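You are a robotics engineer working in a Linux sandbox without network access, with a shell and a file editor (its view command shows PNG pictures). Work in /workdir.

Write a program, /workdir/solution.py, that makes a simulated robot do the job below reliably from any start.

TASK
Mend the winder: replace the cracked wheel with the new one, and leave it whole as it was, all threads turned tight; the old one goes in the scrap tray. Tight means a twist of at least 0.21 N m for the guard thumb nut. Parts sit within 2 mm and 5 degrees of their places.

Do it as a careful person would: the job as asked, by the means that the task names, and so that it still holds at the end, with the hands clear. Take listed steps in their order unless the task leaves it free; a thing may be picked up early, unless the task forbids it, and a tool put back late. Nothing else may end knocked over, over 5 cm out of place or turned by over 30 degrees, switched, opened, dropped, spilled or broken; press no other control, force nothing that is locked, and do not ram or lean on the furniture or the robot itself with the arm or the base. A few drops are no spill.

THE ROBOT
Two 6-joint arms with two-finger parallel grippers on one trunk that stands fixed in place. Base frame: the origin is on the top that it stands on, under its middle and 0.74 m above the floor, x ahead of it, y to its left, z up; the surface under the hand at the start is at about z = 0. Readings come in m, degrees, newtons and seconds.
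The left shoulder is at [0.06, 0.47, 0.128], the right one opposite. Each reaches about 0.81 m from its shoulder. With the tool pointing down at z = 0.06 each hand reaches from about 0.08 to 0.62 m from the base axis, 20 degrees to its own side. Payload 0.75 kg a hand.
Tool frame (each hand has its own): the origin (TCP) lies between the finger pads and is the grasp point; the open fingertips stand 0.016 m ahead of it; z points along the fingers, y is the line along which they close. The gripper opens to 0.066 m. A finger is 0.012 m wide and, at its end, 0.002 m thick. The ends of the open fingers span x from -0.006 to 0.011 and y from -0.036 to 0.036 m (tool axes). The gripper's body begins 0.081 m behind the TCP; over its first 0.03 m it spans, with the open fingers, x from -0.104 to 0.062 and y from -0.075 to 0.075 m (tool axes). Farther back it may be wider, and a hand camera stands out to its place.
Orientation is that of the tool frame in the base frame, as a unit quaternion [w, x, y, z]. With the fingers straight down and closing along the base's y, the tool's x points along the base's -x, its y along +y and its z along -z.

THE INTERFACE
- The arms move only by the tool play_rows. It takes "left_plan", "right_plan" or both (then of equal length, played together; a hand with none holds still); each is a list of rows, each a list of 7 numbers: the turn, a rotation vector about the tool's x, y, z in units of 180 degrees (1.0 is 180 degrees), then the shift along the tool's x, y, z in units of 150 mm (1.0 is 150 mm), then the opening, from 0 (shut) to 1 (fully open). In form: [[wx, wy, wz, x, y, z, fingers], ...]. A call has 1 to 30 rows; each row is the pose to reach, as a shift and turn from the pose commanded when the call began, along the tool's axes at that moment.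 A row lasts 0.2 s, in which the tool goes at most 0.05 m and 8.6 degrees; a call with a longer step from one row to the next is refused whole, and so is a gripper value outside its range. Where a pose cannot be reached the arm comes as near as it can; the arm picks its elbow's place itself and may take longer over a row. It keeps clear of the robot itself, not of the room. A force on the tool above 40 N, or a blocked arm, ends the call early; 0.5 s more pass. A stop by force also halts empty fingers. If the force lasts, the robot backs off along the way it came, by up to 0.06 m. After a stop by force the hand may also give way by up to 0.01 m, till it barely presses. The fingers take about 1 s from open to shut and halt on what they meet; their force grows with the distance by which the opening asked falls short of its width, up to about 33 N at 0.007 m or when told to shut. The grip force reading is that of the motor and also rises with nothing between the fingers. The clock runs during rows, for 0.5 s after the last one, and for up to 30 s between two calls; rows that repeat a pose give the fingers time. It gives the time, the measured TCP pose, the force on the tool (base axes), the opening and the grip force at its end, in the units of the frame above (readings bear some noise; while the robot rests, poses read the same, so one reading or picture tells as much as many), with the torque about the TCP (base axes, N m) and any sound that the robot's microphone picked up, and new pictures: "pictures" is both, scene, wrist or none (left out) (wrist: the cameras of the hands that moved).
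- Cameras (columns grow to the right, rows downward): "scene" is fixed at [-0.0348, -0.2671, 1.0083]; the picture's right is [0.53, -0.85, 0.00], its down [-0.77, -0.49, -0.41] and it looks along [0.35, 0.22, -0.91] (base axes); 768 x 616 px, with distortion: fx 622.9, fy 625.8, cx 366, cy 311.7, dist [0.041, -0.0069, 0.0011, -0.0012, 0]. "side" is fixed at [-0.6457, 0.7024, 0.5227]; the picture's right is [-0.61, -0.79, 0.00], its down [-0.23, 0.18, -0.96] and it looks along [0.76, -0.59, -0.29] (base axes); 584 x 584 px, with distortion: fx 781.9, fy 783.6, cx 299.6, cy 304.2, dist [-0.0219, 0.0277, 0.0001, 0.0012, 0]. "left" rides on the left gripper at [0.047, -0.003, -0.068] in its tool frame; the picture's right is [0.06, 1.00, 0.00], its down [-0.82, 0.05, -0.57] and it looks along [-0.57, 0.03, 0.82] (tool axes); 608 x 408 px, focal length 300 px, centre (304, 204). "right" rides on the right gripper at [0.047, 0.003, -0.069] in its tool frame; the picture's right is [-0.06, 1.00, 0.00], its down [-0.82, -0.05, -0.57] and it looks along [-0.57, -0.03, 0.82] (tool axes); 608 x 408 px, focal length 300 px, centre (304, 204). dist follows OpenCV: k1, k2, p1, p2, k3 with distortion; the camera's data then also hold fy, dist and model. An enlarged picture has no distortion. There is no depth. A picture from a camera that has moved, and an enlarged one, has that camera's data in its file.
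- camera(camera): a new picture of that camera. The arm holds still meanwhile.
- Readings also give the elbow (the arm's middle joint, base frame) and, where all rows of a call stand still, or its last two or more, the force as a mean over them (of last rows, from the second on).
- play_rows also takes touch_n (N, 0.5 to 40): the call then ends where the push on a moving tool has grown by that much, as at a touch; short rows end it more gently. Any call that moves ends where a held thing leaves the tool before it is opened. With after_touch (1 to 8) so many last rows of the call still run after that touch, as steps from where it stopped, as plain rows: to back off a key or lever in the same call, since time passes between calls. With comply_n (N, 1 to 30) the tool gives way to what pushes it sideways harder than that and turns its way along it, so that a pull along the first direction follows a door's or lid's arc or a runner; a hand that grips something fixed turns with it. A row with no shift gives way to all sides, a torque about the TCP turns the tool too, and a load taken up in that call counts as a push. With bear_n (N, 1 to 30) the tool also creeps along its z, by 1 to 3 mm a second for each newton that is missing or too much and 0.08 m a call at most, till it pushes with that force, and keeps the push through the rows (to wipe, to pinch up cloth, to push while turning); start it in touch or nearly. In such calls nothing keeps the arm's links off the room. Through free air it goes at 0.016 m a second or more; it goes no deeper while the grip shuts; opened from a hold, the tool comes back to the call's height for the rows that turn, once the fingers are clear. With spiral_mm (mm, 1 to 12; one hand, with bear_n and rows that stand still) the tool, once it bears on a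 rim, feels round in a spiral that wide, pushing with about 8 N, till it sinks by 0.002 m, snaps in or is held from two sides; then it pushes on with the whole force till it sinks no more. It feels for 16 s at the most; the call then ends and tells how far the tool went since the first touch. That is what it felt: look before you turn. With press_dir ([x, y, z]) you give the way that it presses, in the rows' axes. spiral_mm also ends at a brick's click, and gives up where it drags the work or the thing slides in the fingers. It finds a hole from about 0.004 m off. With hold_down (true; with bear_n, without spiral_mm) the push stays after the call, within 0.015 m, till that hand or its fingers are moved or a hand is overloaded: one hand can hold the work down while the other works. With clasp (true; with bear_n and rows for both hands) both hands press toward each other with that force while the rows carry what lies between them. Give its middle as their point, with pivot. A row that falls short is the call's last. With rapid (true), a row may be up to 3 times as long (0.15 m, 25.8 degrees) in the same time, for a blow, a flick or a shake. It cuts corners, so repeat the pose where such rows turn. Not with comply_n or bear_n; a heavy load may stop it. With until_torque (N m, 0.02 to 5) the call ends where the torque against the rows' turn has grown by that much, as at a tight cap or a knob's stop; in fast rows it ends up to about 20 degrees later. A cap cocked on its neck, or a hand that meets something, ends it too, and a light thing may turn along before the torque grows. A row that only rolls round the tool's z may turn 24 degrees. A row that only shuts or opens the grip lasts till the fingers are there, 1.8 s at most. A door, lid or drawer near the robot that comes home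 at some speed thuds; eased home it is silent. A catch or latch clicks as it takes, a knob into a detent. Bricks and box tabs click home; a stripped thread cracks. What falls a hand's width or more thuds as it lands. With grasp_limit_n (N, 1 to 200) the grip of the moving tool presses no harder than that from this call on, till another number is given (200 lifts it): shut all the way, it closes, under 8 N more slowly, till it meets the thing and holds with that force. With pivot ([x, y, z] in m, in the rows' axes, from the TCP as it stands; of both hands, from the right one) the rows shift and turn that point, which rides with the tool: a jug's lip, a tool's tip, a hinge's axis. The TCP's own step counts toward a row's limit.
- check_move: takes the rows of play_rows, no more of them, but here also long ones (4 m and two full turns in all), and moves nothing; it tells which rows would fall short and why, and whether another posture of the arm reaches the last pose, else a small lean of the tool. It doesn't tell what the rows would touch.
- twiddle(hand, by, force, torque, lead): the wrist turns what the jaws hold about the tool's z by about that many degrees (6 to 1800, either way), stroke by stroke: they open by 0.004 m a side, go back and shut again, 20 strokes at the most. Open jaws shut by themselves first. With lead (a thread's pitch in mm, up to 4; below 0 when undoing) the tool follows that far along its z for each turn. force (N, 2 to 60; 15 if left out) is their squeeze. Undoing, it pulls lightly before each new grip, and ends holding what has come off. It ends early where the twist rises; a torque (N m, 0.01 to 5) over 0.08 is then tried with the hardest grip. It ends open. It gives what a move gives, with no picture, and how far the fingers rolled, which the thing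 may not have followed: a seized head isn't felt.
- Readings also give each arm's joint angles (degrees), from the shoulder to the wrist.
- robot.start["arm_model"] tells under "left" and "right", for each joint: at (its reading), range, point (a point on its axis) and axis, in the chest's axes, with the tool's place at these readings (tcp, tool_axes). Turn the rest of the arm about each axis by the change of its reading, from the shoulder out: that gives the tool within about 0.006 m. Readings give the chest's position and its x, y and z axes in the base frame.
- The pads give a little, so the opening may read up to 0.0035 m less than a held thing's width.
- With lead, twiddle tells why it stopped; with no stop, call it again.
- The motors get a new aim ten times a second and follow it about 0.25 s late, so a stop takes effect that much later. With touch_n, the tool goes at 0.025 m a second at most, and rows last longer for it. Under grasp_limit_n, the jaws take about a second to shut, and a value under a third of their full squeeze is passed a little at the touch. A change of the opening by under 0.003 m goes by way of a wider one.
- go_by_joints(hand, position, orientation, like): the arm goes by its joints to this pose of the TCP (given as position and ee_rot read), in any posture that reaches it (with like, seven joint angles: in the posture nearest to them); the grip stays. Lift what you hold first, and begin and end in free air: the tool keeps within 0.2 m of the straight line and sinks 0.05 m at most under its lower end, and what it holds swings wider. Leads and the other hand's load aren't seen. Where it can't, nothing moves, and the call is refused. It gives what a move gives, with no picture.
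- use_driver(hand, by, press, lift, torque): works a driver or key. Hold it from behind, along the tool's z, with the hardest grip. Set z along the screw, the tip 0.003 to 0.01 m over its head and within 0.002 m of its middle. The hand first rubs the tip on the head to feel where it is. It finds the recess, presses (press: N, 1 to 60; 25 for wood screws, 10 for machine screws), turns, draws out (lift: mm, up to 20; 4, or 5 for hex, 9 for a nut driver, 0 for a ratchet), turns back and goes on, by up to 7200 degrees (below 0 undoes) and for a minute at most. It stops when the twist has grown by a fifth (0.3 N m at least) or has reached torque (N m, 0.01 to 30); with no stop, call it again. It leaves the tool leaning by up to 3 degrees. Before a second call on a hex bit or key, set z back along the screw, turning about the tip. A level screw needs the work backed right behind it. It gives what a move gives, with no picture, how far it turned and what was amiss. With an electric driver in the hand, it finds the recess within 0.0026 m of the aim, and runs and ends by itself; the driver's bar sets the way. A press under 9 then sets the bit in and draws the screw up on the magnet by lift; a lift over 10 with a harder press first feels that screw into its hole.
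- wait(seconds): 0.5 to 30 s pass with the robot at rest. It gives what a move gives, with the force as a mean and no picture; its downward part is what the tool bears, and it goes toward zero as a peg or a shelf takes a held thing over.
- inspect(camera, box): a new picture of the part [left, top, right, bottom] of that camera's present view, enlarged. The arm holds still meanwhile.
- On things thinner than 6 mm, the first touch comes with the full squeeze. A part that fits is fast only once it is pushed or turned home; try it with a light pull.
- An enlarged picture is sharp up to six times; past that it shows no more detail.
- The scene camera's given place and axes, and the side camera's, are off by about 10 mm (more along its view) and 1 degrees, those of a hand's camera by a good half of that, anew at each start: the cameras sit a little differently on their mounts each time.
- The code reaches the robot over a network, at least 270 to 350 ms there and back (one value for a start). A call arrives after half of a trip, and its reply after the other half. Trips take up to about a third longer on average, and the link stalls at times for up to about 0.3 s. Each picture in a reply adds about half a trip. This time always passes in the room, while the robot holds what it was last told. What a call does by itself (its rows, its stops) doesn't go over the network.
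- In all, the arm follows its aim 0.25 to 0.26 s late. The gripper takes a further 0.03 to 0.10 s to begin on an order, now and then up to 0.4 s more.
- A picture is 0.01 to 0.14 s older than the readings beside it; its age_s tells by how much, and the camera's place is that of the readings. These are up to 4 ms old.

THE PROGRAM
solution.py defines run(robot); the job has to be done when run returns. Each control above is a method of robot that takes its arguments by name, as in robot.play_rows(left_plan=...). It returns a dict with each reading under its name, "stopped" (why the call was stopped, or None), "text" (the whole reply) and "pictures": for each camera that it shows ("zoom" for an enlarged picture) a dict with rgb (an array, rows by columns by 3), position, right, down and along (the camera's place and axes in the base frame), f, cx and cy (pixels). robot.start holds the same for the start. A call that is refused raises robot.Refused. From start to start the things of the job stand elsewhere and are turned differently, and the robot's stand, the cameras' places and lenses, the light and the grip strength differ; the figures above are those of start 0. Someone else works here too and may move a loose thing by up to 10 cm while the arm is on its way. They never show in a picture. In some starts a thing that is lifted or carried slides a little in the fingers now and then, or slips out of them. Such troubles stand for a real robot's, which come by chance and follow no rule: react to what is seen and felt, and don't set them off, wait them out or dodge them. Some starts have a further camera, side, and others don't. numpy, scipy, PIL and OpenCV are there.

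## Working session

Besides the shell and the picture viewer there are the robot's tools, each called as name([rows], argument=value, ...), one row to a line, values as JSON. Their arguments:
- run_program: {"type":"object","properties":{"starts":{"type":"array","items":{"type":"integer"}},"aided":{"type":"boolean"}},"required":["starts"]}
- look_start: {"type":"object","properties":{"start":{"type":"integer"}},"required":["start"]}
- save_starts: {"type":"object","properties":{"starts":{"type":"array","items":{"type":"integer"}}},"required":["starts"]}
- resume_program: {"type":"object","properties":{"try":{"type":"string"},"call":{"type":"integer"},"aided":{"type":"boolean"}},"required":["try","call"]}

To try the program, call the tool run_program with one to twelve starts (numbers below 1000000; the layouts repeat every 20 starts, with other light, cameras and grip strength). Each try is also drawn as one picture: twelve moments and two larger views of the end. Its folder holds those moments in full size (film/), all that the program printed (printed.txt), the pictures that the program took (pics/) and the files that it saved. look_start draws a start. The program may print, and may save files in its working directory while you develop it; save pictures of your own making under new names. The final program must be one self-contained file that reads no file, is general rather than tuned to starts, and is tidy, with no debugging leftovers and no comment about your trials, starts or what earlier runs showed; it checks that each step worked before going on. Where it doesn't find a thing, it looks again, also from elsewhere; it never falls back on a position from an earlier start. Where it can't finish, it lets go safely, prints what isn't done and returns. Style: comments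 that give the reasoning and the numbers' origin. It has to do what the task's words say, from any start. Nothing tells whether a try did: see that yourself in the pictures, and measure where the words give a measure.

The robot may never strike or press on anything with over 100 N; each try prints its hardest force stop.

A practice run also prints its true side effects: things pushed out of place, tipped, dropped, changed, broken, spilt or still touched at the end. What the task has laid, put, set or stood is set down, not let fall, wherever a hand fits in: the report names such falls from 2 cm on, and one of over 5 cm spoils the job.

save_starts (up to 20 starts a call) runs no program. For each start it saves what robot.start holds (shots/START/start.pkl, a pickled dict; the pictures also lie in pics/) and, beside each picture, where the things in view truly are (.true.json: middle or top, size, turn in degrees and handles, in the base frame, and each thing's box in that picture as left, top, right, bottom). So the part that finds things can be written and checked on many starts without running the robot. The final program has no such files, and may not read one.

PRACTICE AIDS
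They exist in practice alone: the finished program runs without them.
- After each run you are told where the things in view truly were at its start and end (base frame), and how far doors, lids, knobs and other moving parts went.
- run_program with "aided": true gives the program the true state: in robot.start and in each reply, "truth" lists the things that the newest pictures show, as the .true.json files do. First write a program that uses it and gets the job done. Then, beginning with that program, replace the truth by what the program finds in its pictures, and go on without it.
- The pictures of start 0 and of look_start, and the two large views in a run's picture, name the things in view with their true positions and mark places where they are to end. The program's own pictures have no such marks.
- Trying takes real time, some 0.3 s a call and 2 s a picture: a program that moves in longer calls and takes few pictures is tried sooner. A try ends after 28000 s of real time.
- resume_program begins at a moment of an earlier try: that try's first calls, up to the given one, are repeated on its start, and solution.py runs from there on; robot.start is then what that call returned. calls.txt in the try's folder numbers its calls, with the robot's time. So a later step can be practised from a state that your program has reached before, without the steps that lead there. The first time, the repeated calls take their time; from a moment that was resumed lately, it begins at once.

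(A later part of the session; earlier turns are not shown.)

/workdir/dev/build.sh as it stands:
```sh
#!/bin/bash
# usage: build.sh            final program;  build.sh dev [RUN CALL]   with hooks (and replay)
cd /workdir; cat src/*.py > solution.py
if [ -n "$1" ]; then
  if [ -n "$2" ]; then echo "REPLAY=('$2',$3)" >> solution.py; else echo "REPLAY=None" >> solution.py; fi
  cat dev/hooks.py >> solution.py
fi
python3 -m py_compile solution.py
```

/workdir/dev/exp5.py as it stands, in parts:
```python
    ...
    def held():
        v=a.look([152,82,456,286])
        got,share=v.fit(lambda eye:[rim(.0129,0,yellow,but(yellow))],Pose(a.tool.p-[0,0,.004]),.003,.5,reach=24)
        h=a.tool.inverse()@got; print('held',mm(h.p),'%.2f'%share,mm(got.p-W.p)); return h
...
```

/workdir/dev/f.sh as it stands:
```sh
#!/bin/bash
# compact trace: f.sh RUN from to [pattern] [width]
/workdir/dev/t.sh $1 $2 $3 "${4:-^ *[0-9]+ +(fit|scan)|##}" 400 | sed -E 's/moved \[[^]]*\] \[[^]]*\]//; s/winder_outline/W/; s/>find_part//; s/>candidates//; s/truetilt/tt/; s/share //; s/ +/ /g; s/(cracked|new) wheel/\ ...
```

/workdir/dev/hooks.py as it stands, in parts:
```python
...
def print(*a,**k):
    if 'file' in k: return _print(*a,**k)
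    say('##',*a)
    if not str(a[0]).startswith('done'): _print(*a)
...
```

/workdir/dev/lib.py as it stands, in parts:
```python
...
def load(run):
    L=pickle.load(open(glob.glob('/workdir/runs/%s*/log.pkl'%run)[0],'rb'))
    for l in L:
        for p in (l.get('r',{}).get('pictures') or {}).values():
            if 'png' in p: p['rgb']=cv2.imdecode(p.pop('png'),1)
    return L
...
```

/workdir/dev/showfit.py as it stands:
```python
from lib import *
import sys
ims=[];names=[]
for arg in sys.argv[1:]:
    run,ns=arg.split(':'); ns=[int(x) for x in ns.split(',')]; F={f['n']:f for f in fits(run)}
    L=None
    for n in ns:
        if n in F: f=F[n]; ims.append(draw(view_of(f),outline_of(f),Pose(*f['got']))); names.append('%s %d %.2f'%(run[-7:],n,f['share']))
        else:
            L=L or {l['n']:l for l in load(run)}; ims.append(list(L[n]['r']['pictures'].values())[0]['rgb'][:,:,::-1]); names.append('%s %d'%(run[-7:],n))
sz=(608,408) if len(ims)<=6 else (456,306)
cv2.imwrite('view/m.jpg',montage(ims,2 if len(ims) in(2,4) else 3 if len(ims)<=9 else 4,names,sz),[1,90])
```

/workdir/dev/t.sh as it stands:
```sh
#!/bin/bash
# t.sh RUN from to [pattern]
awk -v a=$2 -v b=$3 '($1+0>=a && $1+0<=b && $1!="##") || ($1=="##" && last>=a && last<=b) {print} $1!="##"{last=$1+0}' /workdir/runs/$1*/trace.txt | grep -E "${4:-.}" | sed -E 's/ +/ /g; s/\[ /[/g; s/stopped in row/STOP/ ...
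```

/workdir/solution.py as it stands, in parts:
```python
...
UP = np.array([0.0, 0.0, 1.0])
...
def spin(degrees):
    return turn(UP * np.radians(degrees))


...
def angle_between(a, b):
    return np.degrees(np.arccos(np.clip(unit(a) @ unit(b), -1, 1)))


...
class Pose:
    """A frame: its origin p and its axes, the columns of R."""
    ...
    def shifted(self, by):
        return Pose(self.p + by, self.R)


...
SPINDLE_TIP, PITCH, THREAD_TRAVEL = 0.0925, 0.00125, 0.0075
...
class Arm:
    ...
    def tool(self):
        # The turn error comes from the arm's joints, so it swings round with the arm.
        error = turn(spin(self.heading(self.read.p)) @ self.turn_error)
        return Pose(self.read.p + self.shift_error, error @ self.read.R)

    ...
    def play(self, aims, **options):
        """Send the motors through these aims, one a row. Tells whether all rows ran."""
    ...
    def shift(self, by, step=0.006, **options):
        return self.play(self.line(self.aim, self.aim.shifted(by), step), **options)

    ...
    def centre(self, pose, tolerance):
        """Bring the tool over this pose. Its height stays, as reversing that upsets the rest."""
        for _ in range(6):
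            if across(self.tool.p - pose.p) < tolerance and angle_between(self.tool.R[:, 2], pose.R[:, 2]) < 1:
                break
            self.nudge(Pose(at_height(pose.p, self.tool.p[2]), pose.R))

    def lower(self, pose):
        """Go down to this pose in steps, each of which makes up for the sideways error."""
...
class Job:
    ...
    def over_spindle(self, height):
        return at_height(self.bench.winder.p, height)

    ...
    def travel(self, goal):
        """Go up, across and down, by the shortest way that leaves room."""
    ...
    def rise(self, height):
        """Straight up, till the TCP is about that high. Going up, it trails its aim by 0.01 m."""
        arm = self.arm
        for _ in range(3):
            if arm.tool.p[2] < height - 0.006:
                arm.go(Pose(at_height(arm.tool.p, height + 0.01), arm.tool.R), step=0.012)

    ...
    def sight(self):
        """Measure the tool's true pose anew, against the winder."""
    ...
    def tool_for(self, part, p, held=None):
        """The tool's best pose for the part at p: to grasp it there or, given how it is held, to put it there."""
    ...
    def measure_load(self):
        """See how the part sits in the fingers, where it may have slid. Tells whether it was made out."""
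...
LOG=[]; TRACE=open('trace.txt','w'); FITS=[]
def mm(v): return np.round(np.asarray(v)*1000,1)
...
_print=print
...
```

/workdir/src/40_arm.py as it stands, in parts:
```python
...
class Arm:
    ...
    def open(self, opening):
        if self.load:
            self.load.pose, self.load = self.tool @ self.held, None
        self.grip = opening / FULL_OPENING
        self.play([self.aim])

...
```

```bash
cd /workdir && cat > dev/txt.py <<'EOF'
import pickle,glob,sys,numpy as np
L={l['n']:l for l in pickle.load(open(glob.glob('/workdir/runs/%s*/log.pkl'%sys.argv[1])[0],'rb'))}
for n in sys.argv[2:]:
    l=L[int(n)]; r=l['r']; print('---',n,l.get('where'),{k:(np.round(v[-1],3).tolist() if k.endswith('plan') else v) for k,v in l.get('kw',{}).items()}); print(r['text'][:900]); print([k for k in r if k not in('text','pictures') and not k.startswith(('left','right'))])
EOF
python3 dev/txt.py 017_start17 84 85 91; dev/f.sh 017_start17 84 92 .; grep -n -i "short" runs/017_start17/calls.txt | head -3
```

```text
--- 84 put_down>travel>go {'right_plan': [0.01, 0.002, 0.321, -0.585, -0.399, 0.499, 0.0]}
time: 151.2
left_position: [0.2377, 0.4312, 0.3091]
left_ee_rot: [0.003, -0.002, 1.0, -0.009]
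left_force: [0.2, 0.6, 0.3]
left_moment: [0.01, -0.01, -0.01]
left_opening: 0.066
left_grip_force: 0.1
left_joint angles: [11.3, -31.3, 0.0, 103.1, 0.9, 107.7, 11.7]
left_elbow: [-0.0422, 0.49, 0.4144]
right_position: [0.1007, -0.0425, 0.078]
right_ee_rot: [0.007, 0.998, -0.063, 0.029]
right_force: [0.3, 7.9, -1.0]
right_moment: [-0.16, 0.0, -0.04]
right_opening: 0.0289
right_grip_force: 32.7
right_joint angles: [86.1, 19.1, 0.0, 93.3, -3.6, 68.4, -85.3]
right_elbow: [0.0699, -0.3158, 0.3906]
right hand out of reach, approached as far as the arm can: row 12 (row 12: the arm would meet the robot's body; short by 0.004 m and 2.0 degrees)
right joints allow a turn about the tool's z of: [260.0, -90.0]
chest position: [0.0001, 0.0001, 0.128]
chest axes: [[1.0, 0.0, 0.0], [0.0, 1.0, 0.0], [0.0, 0.0, 
['stopped', 'time', 'chest position', 'chest axes', 'truth']
--- 85 put_down>lower>nudge {'right_plan': [0.006, -0.004, 0.011, -0.04, 0.01, 0.038, 0.0]}
time: 152.5
left_position: [0.2377, 0.4312, 0.3091]
left_ee_rot: [0.003, -0.002, 1.0, -0.009]
left_force: [0.2, 0.2, 0.3]
left_moment: [0.0, 0.03, 0.03]
left_opening: 0.066
left_grip_force: 0.1
left_joint angles: [11.3, -31.3, 0.0, 103.1, 0.9, 107.7, 11.7]
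left_elbow: [-0.0422, 0.49, 0.4144]
right_position: [0.099, -0.043, 0.0769]
right_ee_rot: [0.003, 0.997, -0.067, 0.029]
right_force: [0.3, 7.4, -1.6]
right_moment: [-0.17, 0.07, -0.01]
right_opening: 0.0289
right_grip_force: 32.9
right_joint angles: [86.3, 18.9, 0.0, 93.9, -3.6, 67.6, -84.6]
right_elbow: [0.0712, -0.3163, 0.3906]
right hand out of reach, approached as far as the arm can: row 2 (row 2: the arm would meet the robot's body; short by 0.007 m and 2.0 degrees)
right joints allow a turn about the tool's z of: [10.0, -90.0]
chest position: [0.0001, 0.0001, 0.128]
chest axes: [[1.0, 0.0, 0.0], [0.0, 1.0, 0.0], [0.0, 0.0, 1.0]]
['stopped', 'time', 'chest position', 'chest axes', 'truth']
--- 91 put_down>sink>shift {'right_plan': [0.0, 0.0, 0.0, 0.018, 0.051, 0.501, 0.0], 'touch_n': 4}
time: 159.1
left_position: [0.2377, 0.4312, 0.3091]
left_ee_rot: [0.003, -0.002, 1.0, -0.009]
left_force: [0.6, -0.1, -0.3]
left_moment: [0.01, 0.01, 0.01]
left_opening: 0.066
left_grip_force: 0.0
left_joint angles: [11.3, -31.3, 0.0, 103.1, 0.9, 107.7, 11.7]
left_elbow: [-0.0422, 0.49, 0.4144]
right_position: [0.0989, -0.0433, 0.0775]
right_ee_rot: [0.002, 0.997, -0.067, 0.03]
right_force: [1.2, 5.9, -1.3]
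right_moment: [-0.1, 0.03, 0.0]
right_opening: 0.0289
right_grip_force: 33.2
right_joint angles: [86.4, 18.7, 0.0, 94.1, -3.7, 67.5, -84.5]
right_elbow: [0.0698, -0.3171, 0.3947]
right hand out of reach, approached as far as the arm can: row 1 (row 1: the arm would meet the robot's body; short by 0.004 m and 0.0 degrees)
right joints allow a turn about the tool's z of: [10.0, -90.0]
chest position: [0.0001, 0.0001, 0.128]
chest axes: [[1.0, 0.0, 0.0], [0.0, 1.0, 0.0], [0.0, 0.0, 1.0]]
['stopped', 'time', 'chest position', 'chest axes', 'truth']
 84 r 151 put_down>travel>go 15 p -93.6 -29.5 79.2 lag -1 1 6 F 0.3 7.9 -1.0 M -0.04 o 28.9 
 85 r 152 put_down>lower>nudge 2 p -95.3 -30.0 78.1 lag -6 0 -25 F 0.3 7.4 -1.6 M -0.01 o 28.9 
 86 r 154 put_down>lower>nudge 2 p -95.3 -30.1 78.2 lag -10 -1 -30 F 0.3 7.1 -1.5 M -0.02 o 28.9 
 87 r 155 put_down>lower>nudge 2 p -95.3 -30.2 78.3 lag -14 0 -36 F -0.1 6.0 -1.7 M -0.02 o 28.9 
 88 r 156 put_down>lower>nudge 2 p -95.4 -30.3 78.4 lag -18 0 -42 F -0.3 5.9 -1.9 M 0.01 o 28.9 
 89 r 157 put_down>lower>nudge 2 p -95.4 -30.3 78.5 lag -23 0 -48 F 0.3 5.7 -0.7 M 0.01 o 28.9 
 90 r 158 put_down>lower>nudge 2 p -95.4 -30.4 78.6 lag -27 0 -54 F 0.3 5.1 -0.5 M -0.01 o 28.9 
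 91 r 159 put_down>sink>shift 19 p -95.4 -30.3 78.7 lag -31 0 -61 F 1.2 5.9 -1.3 M 0.0 o 28.9 
 92 r 160 put_down>sink>shift 19 p -95.5 -30.4 78.8 lag -31 0 -136 F 0.3 5.6 -1.0 M -0.05 o 28.9 
```

```bash
cd /workdir && dev/f.sh 017_start7 215 275 'fit |sink|travel|##' 160 | head -40; echo; dev/f.sh 017_start2 165 225 'fit |scan|##|travel' 150 | head -40; grep -c "out of reach" runs/017*/trace.txt
```

```text
 216 fit fit_on>slip_on>sight W 0.78 
 217 fit fit_on>slip_on>measure_load new 0.93 at [0.6 0.6 117.9] tilt 0.7 ERR [-0.4 0.6 -0.6] tt 2 held [-0.5 -0.1 5.5]
 227 l 339 slip_on>sink>shift 15 p 3.5 -1.3 110.7 lag -1 2 -1 F 0.6 1.2 -0.4 M -0.02 o 37.8 STOP 4 the force on the tool changed by as much as was asked; 
 228 l 341 slip_on>sink>shift 15 p 3.0 0.2 110.7 lag -1 2 0 F -0.3 4.5 -1.0 M -0.02 o 37.8 STOP 4 the force on the tool changed by as much as was asked; 
 230 fit fit_on>slip_on>sight W 0.80 
 231 fit fit_on>slip_on>measure_load new 0.94 at [2.2 2.2 120.6] tilt 1.0 ERR [-0.8 0.2 0.1] tt 1 held [-0.5 -0.1 5.5]
 235 fit fit_on>slip_on>sight W 0.76 
 236 fit fit_on>slip_on>measure_load new 0.95 at [0.1 -0.1 117.2] tilt 0.2 ERR [0.1 -0.1 -0.3] tt 1 held [-0.5 -0.1 5.5]
 243 l 356 slip_on>sink>shift 15 p -0.6 -4.3 110.7 lag 0 -2 0 F 0.3 0.1 -0.6 M -0.02 o 37.8 STOP 4 the force on the tool changed by as much as was asked; 
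 244 l 357 slip_on>sink>shift 15 p -1.0 -4.2 110.7 lag -1 2 0 F -0.1 0.9 0.4 M -0.04 o 37.8 STOP 3 the force on the tool changed by as much as was asked; 
 246 fit fit_on>slip_on>sight W 0.71 
 247 fit fit_on>slip_on>measure_load new 0.94 at [-1.7 -1.7 120.3] tilt 0.9 ERR [0.3 0.3 -0.2] tt 2 held [-0.5 -0.1 5.6]
 251 fit fit_on>slip_on>sight W 0.77 
 252 fit fit_on>slip_on>measure_load new 0.95 at [-0.1 0.6 116.4] tilt 0.3 ERR [-0.1 0.6 -0.1] tt 1 held [-0.5 -0.1 5.5]
 259 l 372 slip_on>sink>shift 15 p 0.1 -2.3 110.0 lag 0 -1 0 F -0.8 5.6 -3.0 M -0.01 o 37.8 STOP 4 the force on the tool changed by as much as was asked; 
 260 l 373 slip_on>sink>shift 14 p 0.1 -2.3 110.0 lag 0 -1 0 F -0.5 3.4 -1.5 M -0.01 o 37.8 STOP 3 the force on the tool changed by as much as was asked; 
 262 fit fit_on>slip_on>sight W 0.73 
 263 fit fit_on>slip_on>measure_load new 0.95 at [-0.9 -0.8 120.6] tilt 1.9 ERR [0.1 0.2 0.1] tt 2 held [-0.5 -0.1 5.5]
 269 fit fit_on>slip_on>sight W 0.77 
 270 fit fit_on>slip_on>measure_load new 0.93 at [-0. 0.8 117.3] tilt 0.2 ERR [-0. -0.2 -0.2] tt 1 held [-0.5 -0.1 5.5]
 275 l 388 slip_on>sink>shift 16 p 0.4 3.0 110.2 lag 1 4 -4 F -0.5 1.3 -1.3 M -0.03 o 37.8 STOP 4 the force on the tool changed by as much as was asked; 

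 166 r 276 pick>travel>go 17 p 112.9 -80.3 68.8 lag 1 2 7 F 0.7 0.8 2.6 M 0.01 o 66.1 
 167 fit pick>see>confirm cracked 0.88 at [111.1 -77.1 12.8] tilt 0.8 ERR [0.1 2.9 -0.7] tt 0
 177 fit grasp>see>confirm cracked 0.93 at [111.7 -77.5 12.9] tilt 0.3 ERR [0.7 2.5 -0.6] tt 0
 181 fit grasp>see>confirm cracked 0.91 at [111.7 -77.7 13.3] tilt 0.5 ERR [0.7 2.3 -0.2] tt 0
 187 r 306 scrap>travel>go 30 p 21.6 -218.1 105.7 lag 1 4 13 F 2.6 5.8 -1.7 M 0.03 o 37.6 
 188 r 308 scrap>travel>go 6 p 5.9 -241.4 118.5 lag -2 -1 7 F 2.3 5.3 -0.4 M 0.02 o 37.6 
 189 scan scrap>find_tray [0.96, 0.7]
 189 fit bring>scrap>find_tray tray_outline 0.50 
 189 fit bring>scrap>find_tray tray_outline 0.13 
 190 scan scrap>find_tray [0.6, 0.58]
 190 fit bring>scrap>find_tray tray_outline 0.52 
 190 fit bring>scrap>find_tray tray_outline 0.17 
 191 fit set_aside>put_down>measure_load cracked 0.79 at [6.7 -241.5 115.8] tilt 0.7 ERR [-0.3 2.5 -0.7] tt 1 held [0.8 0. 2.7]
 192 r 316 put_down>travel>go 16 p 109.1 -83.1 45.8 lag -2 0 6 F -1.5 -3.6 0.5 M -0.01 o 37.6 
 200 fit set_aside>see>confirm cracked 0.60 at [109.5 -80.5 13.2] tilt 0.7 ERR [0.5 2.5 -0.3] tt 0
 201 scan see []
 201 scan see [0.86]
 202 fit see>confirm cracked 0.57 at [109.3 -80.3 10.3] tilt 1.4 ERR [0.3 2.7 -3.2] tt 0
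 203 scan search>find_tray []
 204 scan search>find_tray [1.0, 0.6]
 204 fit scrap>search>find_tray tray_outline 0.63 
 206 r 333 pick>travel>go 3 p 109.8 -82.5 63.4 lag 0 3 10 F 4.8 8.1 0.7 M 0.0 o 65.8 
 207 fit pick>see>confirm cracked 0.57 at [109.6 -80.2 11.4] tilt 1.0 ERR [0.6 2.8 -2.1] tt 0
 208 scan see []
 208 scan see [0.75, 0.33]
 209 fit see>confirm cracked 0.53 at [109.6 -80.2 11.3] tilt 0.9 ERR [0.6 2.8 -2.2] tt 0
 210 fit see>confirm cracked 0.11 at [-53.1 60.1 14.1] tilt 0.1 ERR [-162.1 143.1 0.6] tt 0
 211 scan search []
 211 scan search [0.33]
 212 fit search>confirm cracked 0.12 at [-53.5 60.8 14. ] tilt 1.0 ERR [-162.5 143.8 0.5] tt 0
 213 scan search []
 213 scan search [0.48]
 214 fit search>confirm cracked 0.39 at [20.1 194.5 14.1] tilt 1.1 ERR [-88.9 277.5 0.6] tt 0
 215 r 346 park>travel>go 30 p 67.5 -456.8 276.8 lag -1 2 6 F 0.4 -0.2 -2.8 M 0.03 o 65.8 
 216 r 348 park>travel>go 6 p 60.9 -521.5 313.6 lag 0 -1 -3 F 0.4 0.5 -2.7 M 0.02 o 65.8 
 217 scan search []
 217 scan search [0.51]
 218 fit search>confirm cracked 0.41 at [20.2 194.5 14. ] tilt 1.3 ERR [-88.8 277.5 0.5] tt 0
 220 scan search []
 220 scan search [0.7, 0.33, 0.3]
runs/017_start1/trace.txt:0
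runs/017_start12/trace.txt:0
runs/017_start14/trace.txt:0
runs/017_start15/trace.txt:0
runs/017_start17/trace.txt:0
runs/017_start2/trace.txt:0
runs/017_start4/trace.txt:0
runs/017_start7/trace.txt:0
```

```bash
cd /workdir && dev/f.sh 017_start7 190 228 . 140; python3 dev/showfit.py 017_start2:189,190,204,207,181,200
```

```text
 190 fit grasp>see>confirm new 0.99 at [82.3 228.3 16.9] tilt 1.3 ERR [1.3 2.3 3.4] tt 0
 191 l 298 grasp>shut_on>open 1 p 82.2 230.3 21.1 lag 0 5 -4 F -2.0 2.2 3.0 M -0.03 o 37.8 
 192 l 300 pick>rise>go 4 p 79.3 231.5 54.9 lag 0 4 -2 F -0.6 0.0 -5.1 M -0.05 o 37.8 
 193 fit fit_on>slip_on>measure_load new 1.00 at [78.8 231.4 49.3] tilt 1.4 ERR [1.8 3.4 1.8] tt 1 held [-0.5 -0.1 5.6]
 194 l 306 slip_on>travel>go 23 p -0.2 -1.5 134.2 lag 3 -1 4 F 0.3 -0.7 2.4 M 0.0 o 37.8 
 195 fit fit_on>slip_on>sight W 0.74 
 196 fit fit_on>slip_on>measure_load new 0.95 at [-0.4 -0.6 128.2] tilt 0.1 ERR [-0.4 0.4 -0.3] tt 1 held [-0.5 -0.1 5.5]
 197 l 309 slip_on>lower>nudge 2 p 0.1 -1.2 127.4 lag 1 1 -5 F -0.2 -1.4 2.1 M 0.0 o 37.8 
 198 l 310 slip_on>lower>nudge 1 p 0.2 -0.5 122.8 lag 1 2 -5 F 0.4 -1.0 2.2 M 0.03 o 37.8 
 199 fit fit_on>slip_on>sight W 0.75 
 200 fit fit_on>slip_on>measure_load new 0.94 at [-0.5 -0.5 117.3] tilt 0.5 ERR [-0.5 -0.5 -0.2] tt 1 held [-0.5 -0.1 5.5]
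 201 l 312 slip_on>lower>nudge 2 p -0.3 0.1 116.3 lag 1 3 -5 F -0.4 -1.0 2.6 M -0.06 o 37.8 
 202 l 313 slip_on>centre>nudge 1 p 0.9 0.4 115.9 lag 2 3 -4 F -0.6 0.8 1.4 M -0.03 o 37.8 
 203 l 314 slip_on>centre>nudge 1 p 1.0 -0.6 115.5 lag 1 2 -4 F 0.8 -1.3 2.6 M 0.01 o 37.8 
 204 l 315 slip_on>centre>nudge 1 p 1.6 0.7 114.4 lag 1 2 -3 F 0.6 -3.0 1.7 M 0.0 o 37.8 
 205 l 316 slip_on>centre>nudge 1 p 1.1 0.3 113.9 lag 0 2 -2 F 0.6 -2.7 2.0 M -0.01 o 37.8 
 206 l 317 slip_on>centre>nudge 1 p -0.1 1.0 113.7 lag -1 1 -2 F -0.5 3.5 -1.0 M -0.04 o 37.8 
 207 l 318 slip_on>centre>nudge 1 p -0.2 0.9 113.7 lag -1 0 -1 F -1.1 3.6 -0.8 M -0.05 o 37.8 
 208 l 320 slip_on>sink>shift 15 p -0.3 -0.7 110.4 lag 0 -1 -1 F -0.5 4.4 -1.5 M -0.03 o 37.8 STOP 4 the force on the tool changed by as muc
 209 l 321 slip_on>sink>shift 15 p -0.5 -0.0 109.8 lag 0 1 0 F -0.7 5.4 -1.5 M 0.0 o 37.8 STOP 3 the force on the tool changed by as much as
 210 l 323 slip_on>rise>go 3 p -0.7 1.7 125.7 lag 0 0 0 F -0.3 0.2 -4.5 M -0.01 o 37.8 
 211 fit fit_on>slip_on>sight W 0.77 
 212 fit fit_on>slip_on>measure_load new 0.93 at [-1.1 1.8 120.7] tilt 1.6 ERR [-0.1 -0.2 -0.8] tt 2 held [-0.5 -0.1 5.5]
 213 l 325 slip_on>centre>nudge 1 p 0.5 -2.2 130.6 lag 0 -2 10 F 0.7 -5.6 -0.7 M 0.0 o 37.8 
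 214 l 326 slip_on>lower>nudge 2 p 0.2 -1.6 126.0 lag 0 0 6 F 1.5 -7.9 0.1 M 0.01 o 37.8 
 215 l 327 slip_on>lower>nudge 1 p 0.9 0.1 123.8 lag 0 2 5 F 1.4 -6.7 0.3 M 0.04 o 37.8 
 216 fit fit_on>slip_on>sight W 0.78 
 217 fit fit_on>slip_on>measure_load new 0.93 at [0.6 0.6 117.9] tilt 0.7 ERR [-0.4 0.6 -0.6] tt 2 held [-0.5 -0.1 5.5]
 218 l 330 slip_on>lower>nudge 2 p -1.2 -0.0 121.0 lag 0 2 4 F 0.0 -5.8 0.7 M -0.04 o 37.8 
 219 l 330 slip_on>lower>nudge 1 p -0.4 0.1 119.8 lag 1 2 0 F -0.2 1.9 0.9 M -0.02 o 37.8 
 220 l 332 slip_on>lower>nudge 1 p -0.0 0.4 116.0 lag 2 1 -4 F 0.3 2.9 -0.5 M -0.01 o 37.8 
 221 l 332 slip_on>centre>nudge 1 p 2.3 1.0 114.5 lag 2 1 -4 F -1.1 4.1 -0.3 M 0.0 o 37.8 
 222 l 334 slip_on>centre>nudge 1 p 2.3 1.0 112.9 lag 2 0 -2 F -1.4 6.4 -1.2 M 0.0 o 37.8 
 223 l 335 slip_on>centre>nudge 1 p 2.9 -0.9 113.0 lag 2 -1 0 F 0.3 0.7 0.3 M 0.05 o 37.8 
 224 l 336 slip_on>centre>nudge 1 p 2.9 -1.0 113.0 lag 2 -1 0 F -0.1 0.7 0.9 M 0.04 o 37.8 
 225 l 337 slip_on>centre>nudge 1 p 3.8 -0.9 113.2 lag 1 0 0 F 0.7 -1.2 0.2 M 0.07 o 37.8 
 226 l 338 slip_on>centre>nudge 1 p 3.6 -0.9 113.1 lag 0 1 -1 F 0.6 -2.1 0.3 M -0.02 o 37.8 
 227 l 339 slip_on>sink>shift 15 p 3.5 -1.3 110.7 lag -1 2 -1 F 0.6 1.2 -0.4 M -0.02 o 37.8 STOP 4 the force on the tool changed by as much 
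 228 l 341 slip_on>sink>shift 15 p 3.0 0.2 110.7 lag -1 2 0 F -0.3 4.5 -1.0 M -0.02 o 37.8 STOP 4 the force on the tool changed by as much a
```

View /workdir/view/m.jpg

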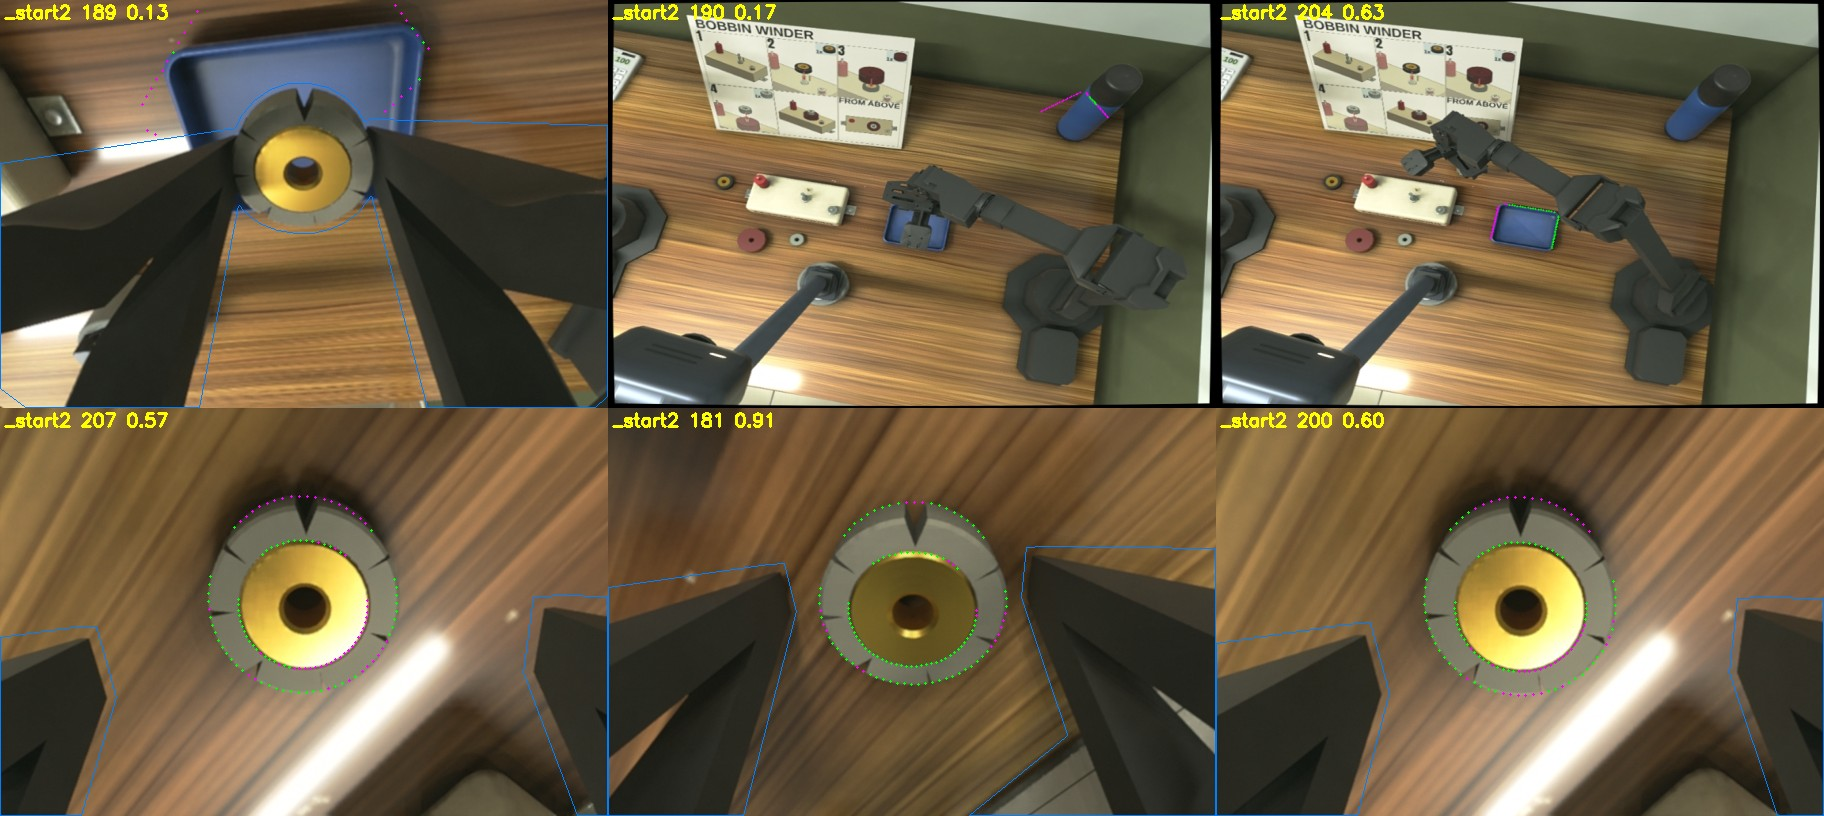

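```bash
cd /workdir && cat > dev/exp7.py <<'EOF'

# experiment: ways to work the wheel on
_slip=Job.slip_on
def slip_on(self,part,top):
    arm=self.arm
    self.measure_load()
    over = self.over_spindle(SPINDLE_TIP + part.height + 0.018)
    self.travel(self.tool_for(part, over, arm.held))
    def approach(aim):
        for above in (0.012, 0.005):
            self.sight(); self.measure_load()
            entry = self.tool_for(part, self.over_spindle(SPINDLE_TIP + part.bore + above), arm.held)
            arm.centre(entry, 0.003); arm.lower(entry)
        arm.centre(entry.shifted(aim), 0.0006)
        return entry
    def wiggle(r,depth,roll=0):
        n=20; ks=np.arange(1,n+1)
        aims=[Pose(arm.aim.p+r*min(1,(n-k)/3)*np.array([np.cos(k*np.pi/4),np.sin(k*np.pi/4),0])-UP*depth*min(1,k/5),spin(roll*np.sin(k*np.pi/5))@arm.aim.R) for k in ks]
        arm.play(aims)
    out=[]
    for method in ('touch16','wig3','wig4','roll'):
      for off,a in ((0,0),(1.5,0),(1.5,120),(2.2,240),(2.2,60),(3,180)):
        entry=approach(spin(a)@[off/1000,0,0]); z0=entry.p[2]-0.005
        p=(arm.tool@arm.held).p-self.bench.winder.p
        arm.shift(-UP*0.022,step=.004,touch_n=6); z1=arm.tool.p[2]-z0
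        if z1>-0.004:
            if method=='touch16': arm.shift(-UP*0.016,step=.004,touch_n=16)
            if method=='wig3': wiggle(.003,.009)
            if method=='wig4': wiggle(.0045,.009)
            if method=='roll': wiggle(.0,.009,12)
        z2=arm.tool.p[2]-z0; F=LOG[-1]['r'][arm.side+'_force']
        self.rise(entry.p[2]+0.012)
        _print(method,mm(p[:2]),'first %.1f then %.1f'%(z1*1000,z2*1000),F,'held',mm(arm.held.p),'tilt %.1f'%angle_between(arm.held.R[:,2],-UP))
    raise SystemExit
Job.slip_on=slip_on
EOF
dev/build.sh dev 017_start7 192 && cat dev/exp7.py >> solution.py
```

```text
(no output)
```

resume_program(try="017_start7", call=192, aided=true)

```text
start 7: the program ran to its end; ended at 787 s after 410 calls; force stops 0; side effects: bw wheel is still touched; picture: runs/018_start7/film.png
truly, at the start (base frame, m): new wheel middle [0.226, 0.306, 0.007], turned -112.0 degrees; wheel guard middle [0.145, 0.08, 0.059], turned -90.0 degrees; guard thumb nut middle [0.145, 0.08, 0.079], turned -90.0 degrees; scrap tray top [0.125, -0.16, 0.004], turned -90.0 degrees; flask cup middle [0.465, -0.46, 0.232], turned -90.0 degrees; vacuum flask middle [0.465, -0.46, 0.127], turned -90.0 degrees; leaflet middle [0.372, 0.101, 0.133], turned -90.0 degrees
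truly, at the end (base frame, m): new wheel middle [0.141, 0.074, 0.116], turned -147.0 degrees; wheel guard middle [0.037, 0.23, 0.013], turned -157.0 degrees; guard thumb nut middle [0.217, -0.051, 0.008], turned -13.0 degrees; cracked wheel middle [0.122, -0.162, 0.011], turned -65.0 degrees; scrap tray top [0.125, -0.16, 0.004], turned -90.0 degrees; leaflet middle [0.372, 0.101, 0.133], turned -90.0 degrees; flask cup middle [0.465, -0.46, 0.232], turned -90.0 degrees; scrap tray middle [0.125, -0.16, 0.013], turned -90.0 degrees; vacuum flask middle [0.465, -0.46, 0.127], turned -90.0 degrees
touch16 [ 0.2 -0. ] first -16.7 then -16.7 [0.7, -1.1, 2.1] held [-1.5  0.1 10.3] tilt 1.7
touch16 [1.6 0.2] first -2.2 then -2.4 [-0.6, 4.7, -1.2] held [-1.5  0.1 10.3] tilt 1.7
touch16 [-1.8  1.9] first -1.8 then -2.1 [-0.9, 4.9, -1.7] held [-1.5  0.1 10.2] tilt 2.4
touch16 [-0.9 -2. ] first -0.4 then -0.8 [-1.1, 5.2, -2.6] held [-1.5  0.1 10.2] tilt 2.4
touch16 [1.5 1.9] first -3.3 then -12.2 [-0.6, 2.2, 4.9] held [-1.6  0.1 10.2] tilt 2.5
touch16 [-1.3  0.4] first -2.2 then -12.4 [0.6, 0.8, 3.8] held [-1.6  0.1 10.2] tilt 2.6
wig3 [-0.1 -0.3] first -16.6 then -16.6 [-0.7, 0.0, 4.1] held [-1.6  0.1 10.2] tilt 2.6
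wig3 [ 1.4 -0. ] first -1.4 then -10.4 [-0.8, 0.3, -1.3] held [-1.6  0.1 10.2] tilt 2.6
wig3 [-1.2  1. ] first -16.1 then -16.1 [1.8, -1.3, 2.9] held [-1.6  0.1 10.2] tilt 3.1
wig3 [-1.5 -1.7] first -0.9 then -2.1 [-0.6, 6.9, 10.0] held [-1.6  0.1 10.2] tilt 3.1
wig3 [0.9 1.4] first -0.7 then -8.3 [-0.4, -5.9, 0.8] held [-1.7  0.1 10.2] tilt 3.2
wig3 [-3.  -0.5] first -0.4 then -0.4 [-1.3, 2.9, 10.6] held [-1.7  0.1 10.2] tilt 3.3
wig4 [0.3 0.3] first -2.1 then -12.9 [-0.4, -0.5, -2.3] held [-1.7  0.1 10.2] tilt 3.1
wig4 [2.5 1.1] first -0.3 then -11.3 [-0.1, -5.2, 0.2] held [-1.7  0.1 10.2] tilt 3.1
wig4 [-0.5  1.7] first -16.5 then -16.5 [0.7, -1.4, 3.0] held [-1.7  0.1 10.2] tilt 3.2
wig4 [-1.6 -2.1] first -0.5 then -0.5 [-0.2, 5.1, 10.3] held [-1.8  0.1 10.2] tilt 3.2
wig4 [1.1 1.7] first -6.9 then -6.9 [-1.0, -0.6, -5.8] held [-1.8  0.1 10.2] tilt 3.4
wig4 [-2.7 -0.1] first -2.6 then -12.1 [2.4, -3.8, -1.3] held [-1.8  0.1 10.2] tilt 3.4
roll [-0.1 -0.1] first -1.8 then -14.1 [-0.2, 1.2, -3.8] held [-1.8  0.1 10.2] tilt 3.3
roll [1.8 0.4] first -1.2 then -13.1 [-0.9, 0.5, -3.7] held [-1.8  0.1 10.2] tilt 3.3
roll [-0.6  1.7] first -16.4 then -16.4 [1.7, -1.8, 2.3] held [-1.6  0.1  9.9] tilt 9.2
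roll [-1.3 -1.9] first -0.7 then -9.8 [-0.6, 5.1, -1.8] held [-1.6  0.1  9.9] tilt 9.2
roll [2.2 2.1] first -1.9 then -9.5 [-0.1, 2.3, -3.4] held [-1.6  0.1  9.9] tilt 9.1
roll [-3.3 -1.7] first -0.6 then -0.4 [0.2, 2.1, 8.0] held [-1.6  0.1  9.9] tilt 9.1
real s 323
```

```bash
cd /workdir && ls && wc -l src/*.py && cat dev/build.sh && cat src/00_head.py src/10_geometry.py
```

```text
__pycache__
dev
pics
runs
shots
solution.py
src
start0
view
    7 src/00_head.py
   95 src/10_geometry.py
  278 src/20_vision.py
  125 src/30_things.py
  226 src/40_arm.py
  138 src/50_bench.py
  469 src/60_job.py
 1338 total
#!/bin/bash
# usage: build.sh            final program;  build.sh dev [RUN CALL]   with hooks (and replay)
cd /workdir; cat src/*.py > solution.py
if [ -n "$1" ]; then
  if [ -n "$2" ]; then echo "REPLAY=('$2',$3)" >> solution.py; else echo "REPLAY=None" >> solution.py; fi
  cat dev/hooks.py >> solution.py
fi
python3 -m py_compile solution.py
"""Mend the bobbin winder."""

import cv2
import numpy as np
from scipy.ndimage import gaussian_filter, gaussian_filter1d
from scipy.spatial.transform import Rotation

# ---------------------------------------------------------------- geometry

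UP = np.array([0.0, 0.0, 1.0])
FINGERS_DOWN = np.diag([-1.0, 1.0, -1.0])


class Trouble(Exception):
    """A step that didn't work and that the step itself can't put right."""


class Mishap(Trouble):
    """A slip or a miss, after which the step can be begun again."""


def turn(rotvec):
    return Rotation.from_rotvec(rotvec).as_matrix()


def rotvec_of(axes):
    return Rotation.from_matrix(axes).as_rotvec()


def spin(degrees):
    return turn(UP * np.radians(degrees))


def unit(v):
    return v / np.maximum(np.linalg.norm(v, axis=-1, keepdims=True), 1e-12)


def across(v):
    """Length of the horizontal part."""
    return np.hypot(v[..., 0], v[..., 1])


def bearing(v):
    return np.degrees(np.arctan2(v[1], v[0]))


def wrap(degrees):
    return (degrees + 180) % 360 - 180


def angle_between(a, b):
    return np.degrees(np.arccos(np.clip(unit(a) @ unit(b), -1, 1)))


def swing(a, b):
    """The smallest turn that takes direction a to direction b."""
    return turn(unit(np.cross(a, b)) * np.radians(angle_between(a, b)))


def at_height(p, z):
    return np.array([p[0], p[1], z])


def circle(radius, z=0.0, count=12):
    a = np.arange(count) * 2 * np.pi / count
    return np.c_[radius * np.cos(a), radius * np.sin(a), np.full(count, z)]


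def grid(xs, ys, z=0.0):
    return np.array(np.meshgrid(xs, ys, z, indexing="ij")).reshape(3, -1).T


class Pose:
    """A frame: its origin p and its axes, the columns of R."""

    def __init__(self, p=(0, 0, 0), R=np.eye(3)):
        self.p, self.R = np.array(p, float), np.array(R, float)

    def __matmul__(self, other):
        return Pose(self.out(other.p), self.R @ other.R)

    def inverse(self):
        return Pose(-self.R.T @ self.p, self.R.T)

    def out(self, points):
        return np.asarray(points) @ self.R.T + self.p

    def into(self, points):
        return (np.asarray(points) - self.p) @ self.R

    def shifted(self, by):
        return Pose(self.p + by, self.R)


def upright(R):
    """These tool axes, swung till the fingers point straight down."""
    return swing(R[:, 2], -UP) @ R


def pointing_down(p, yaw):
    return Pose(p, spin(yaw) @ FINGERS_DOWN)
```

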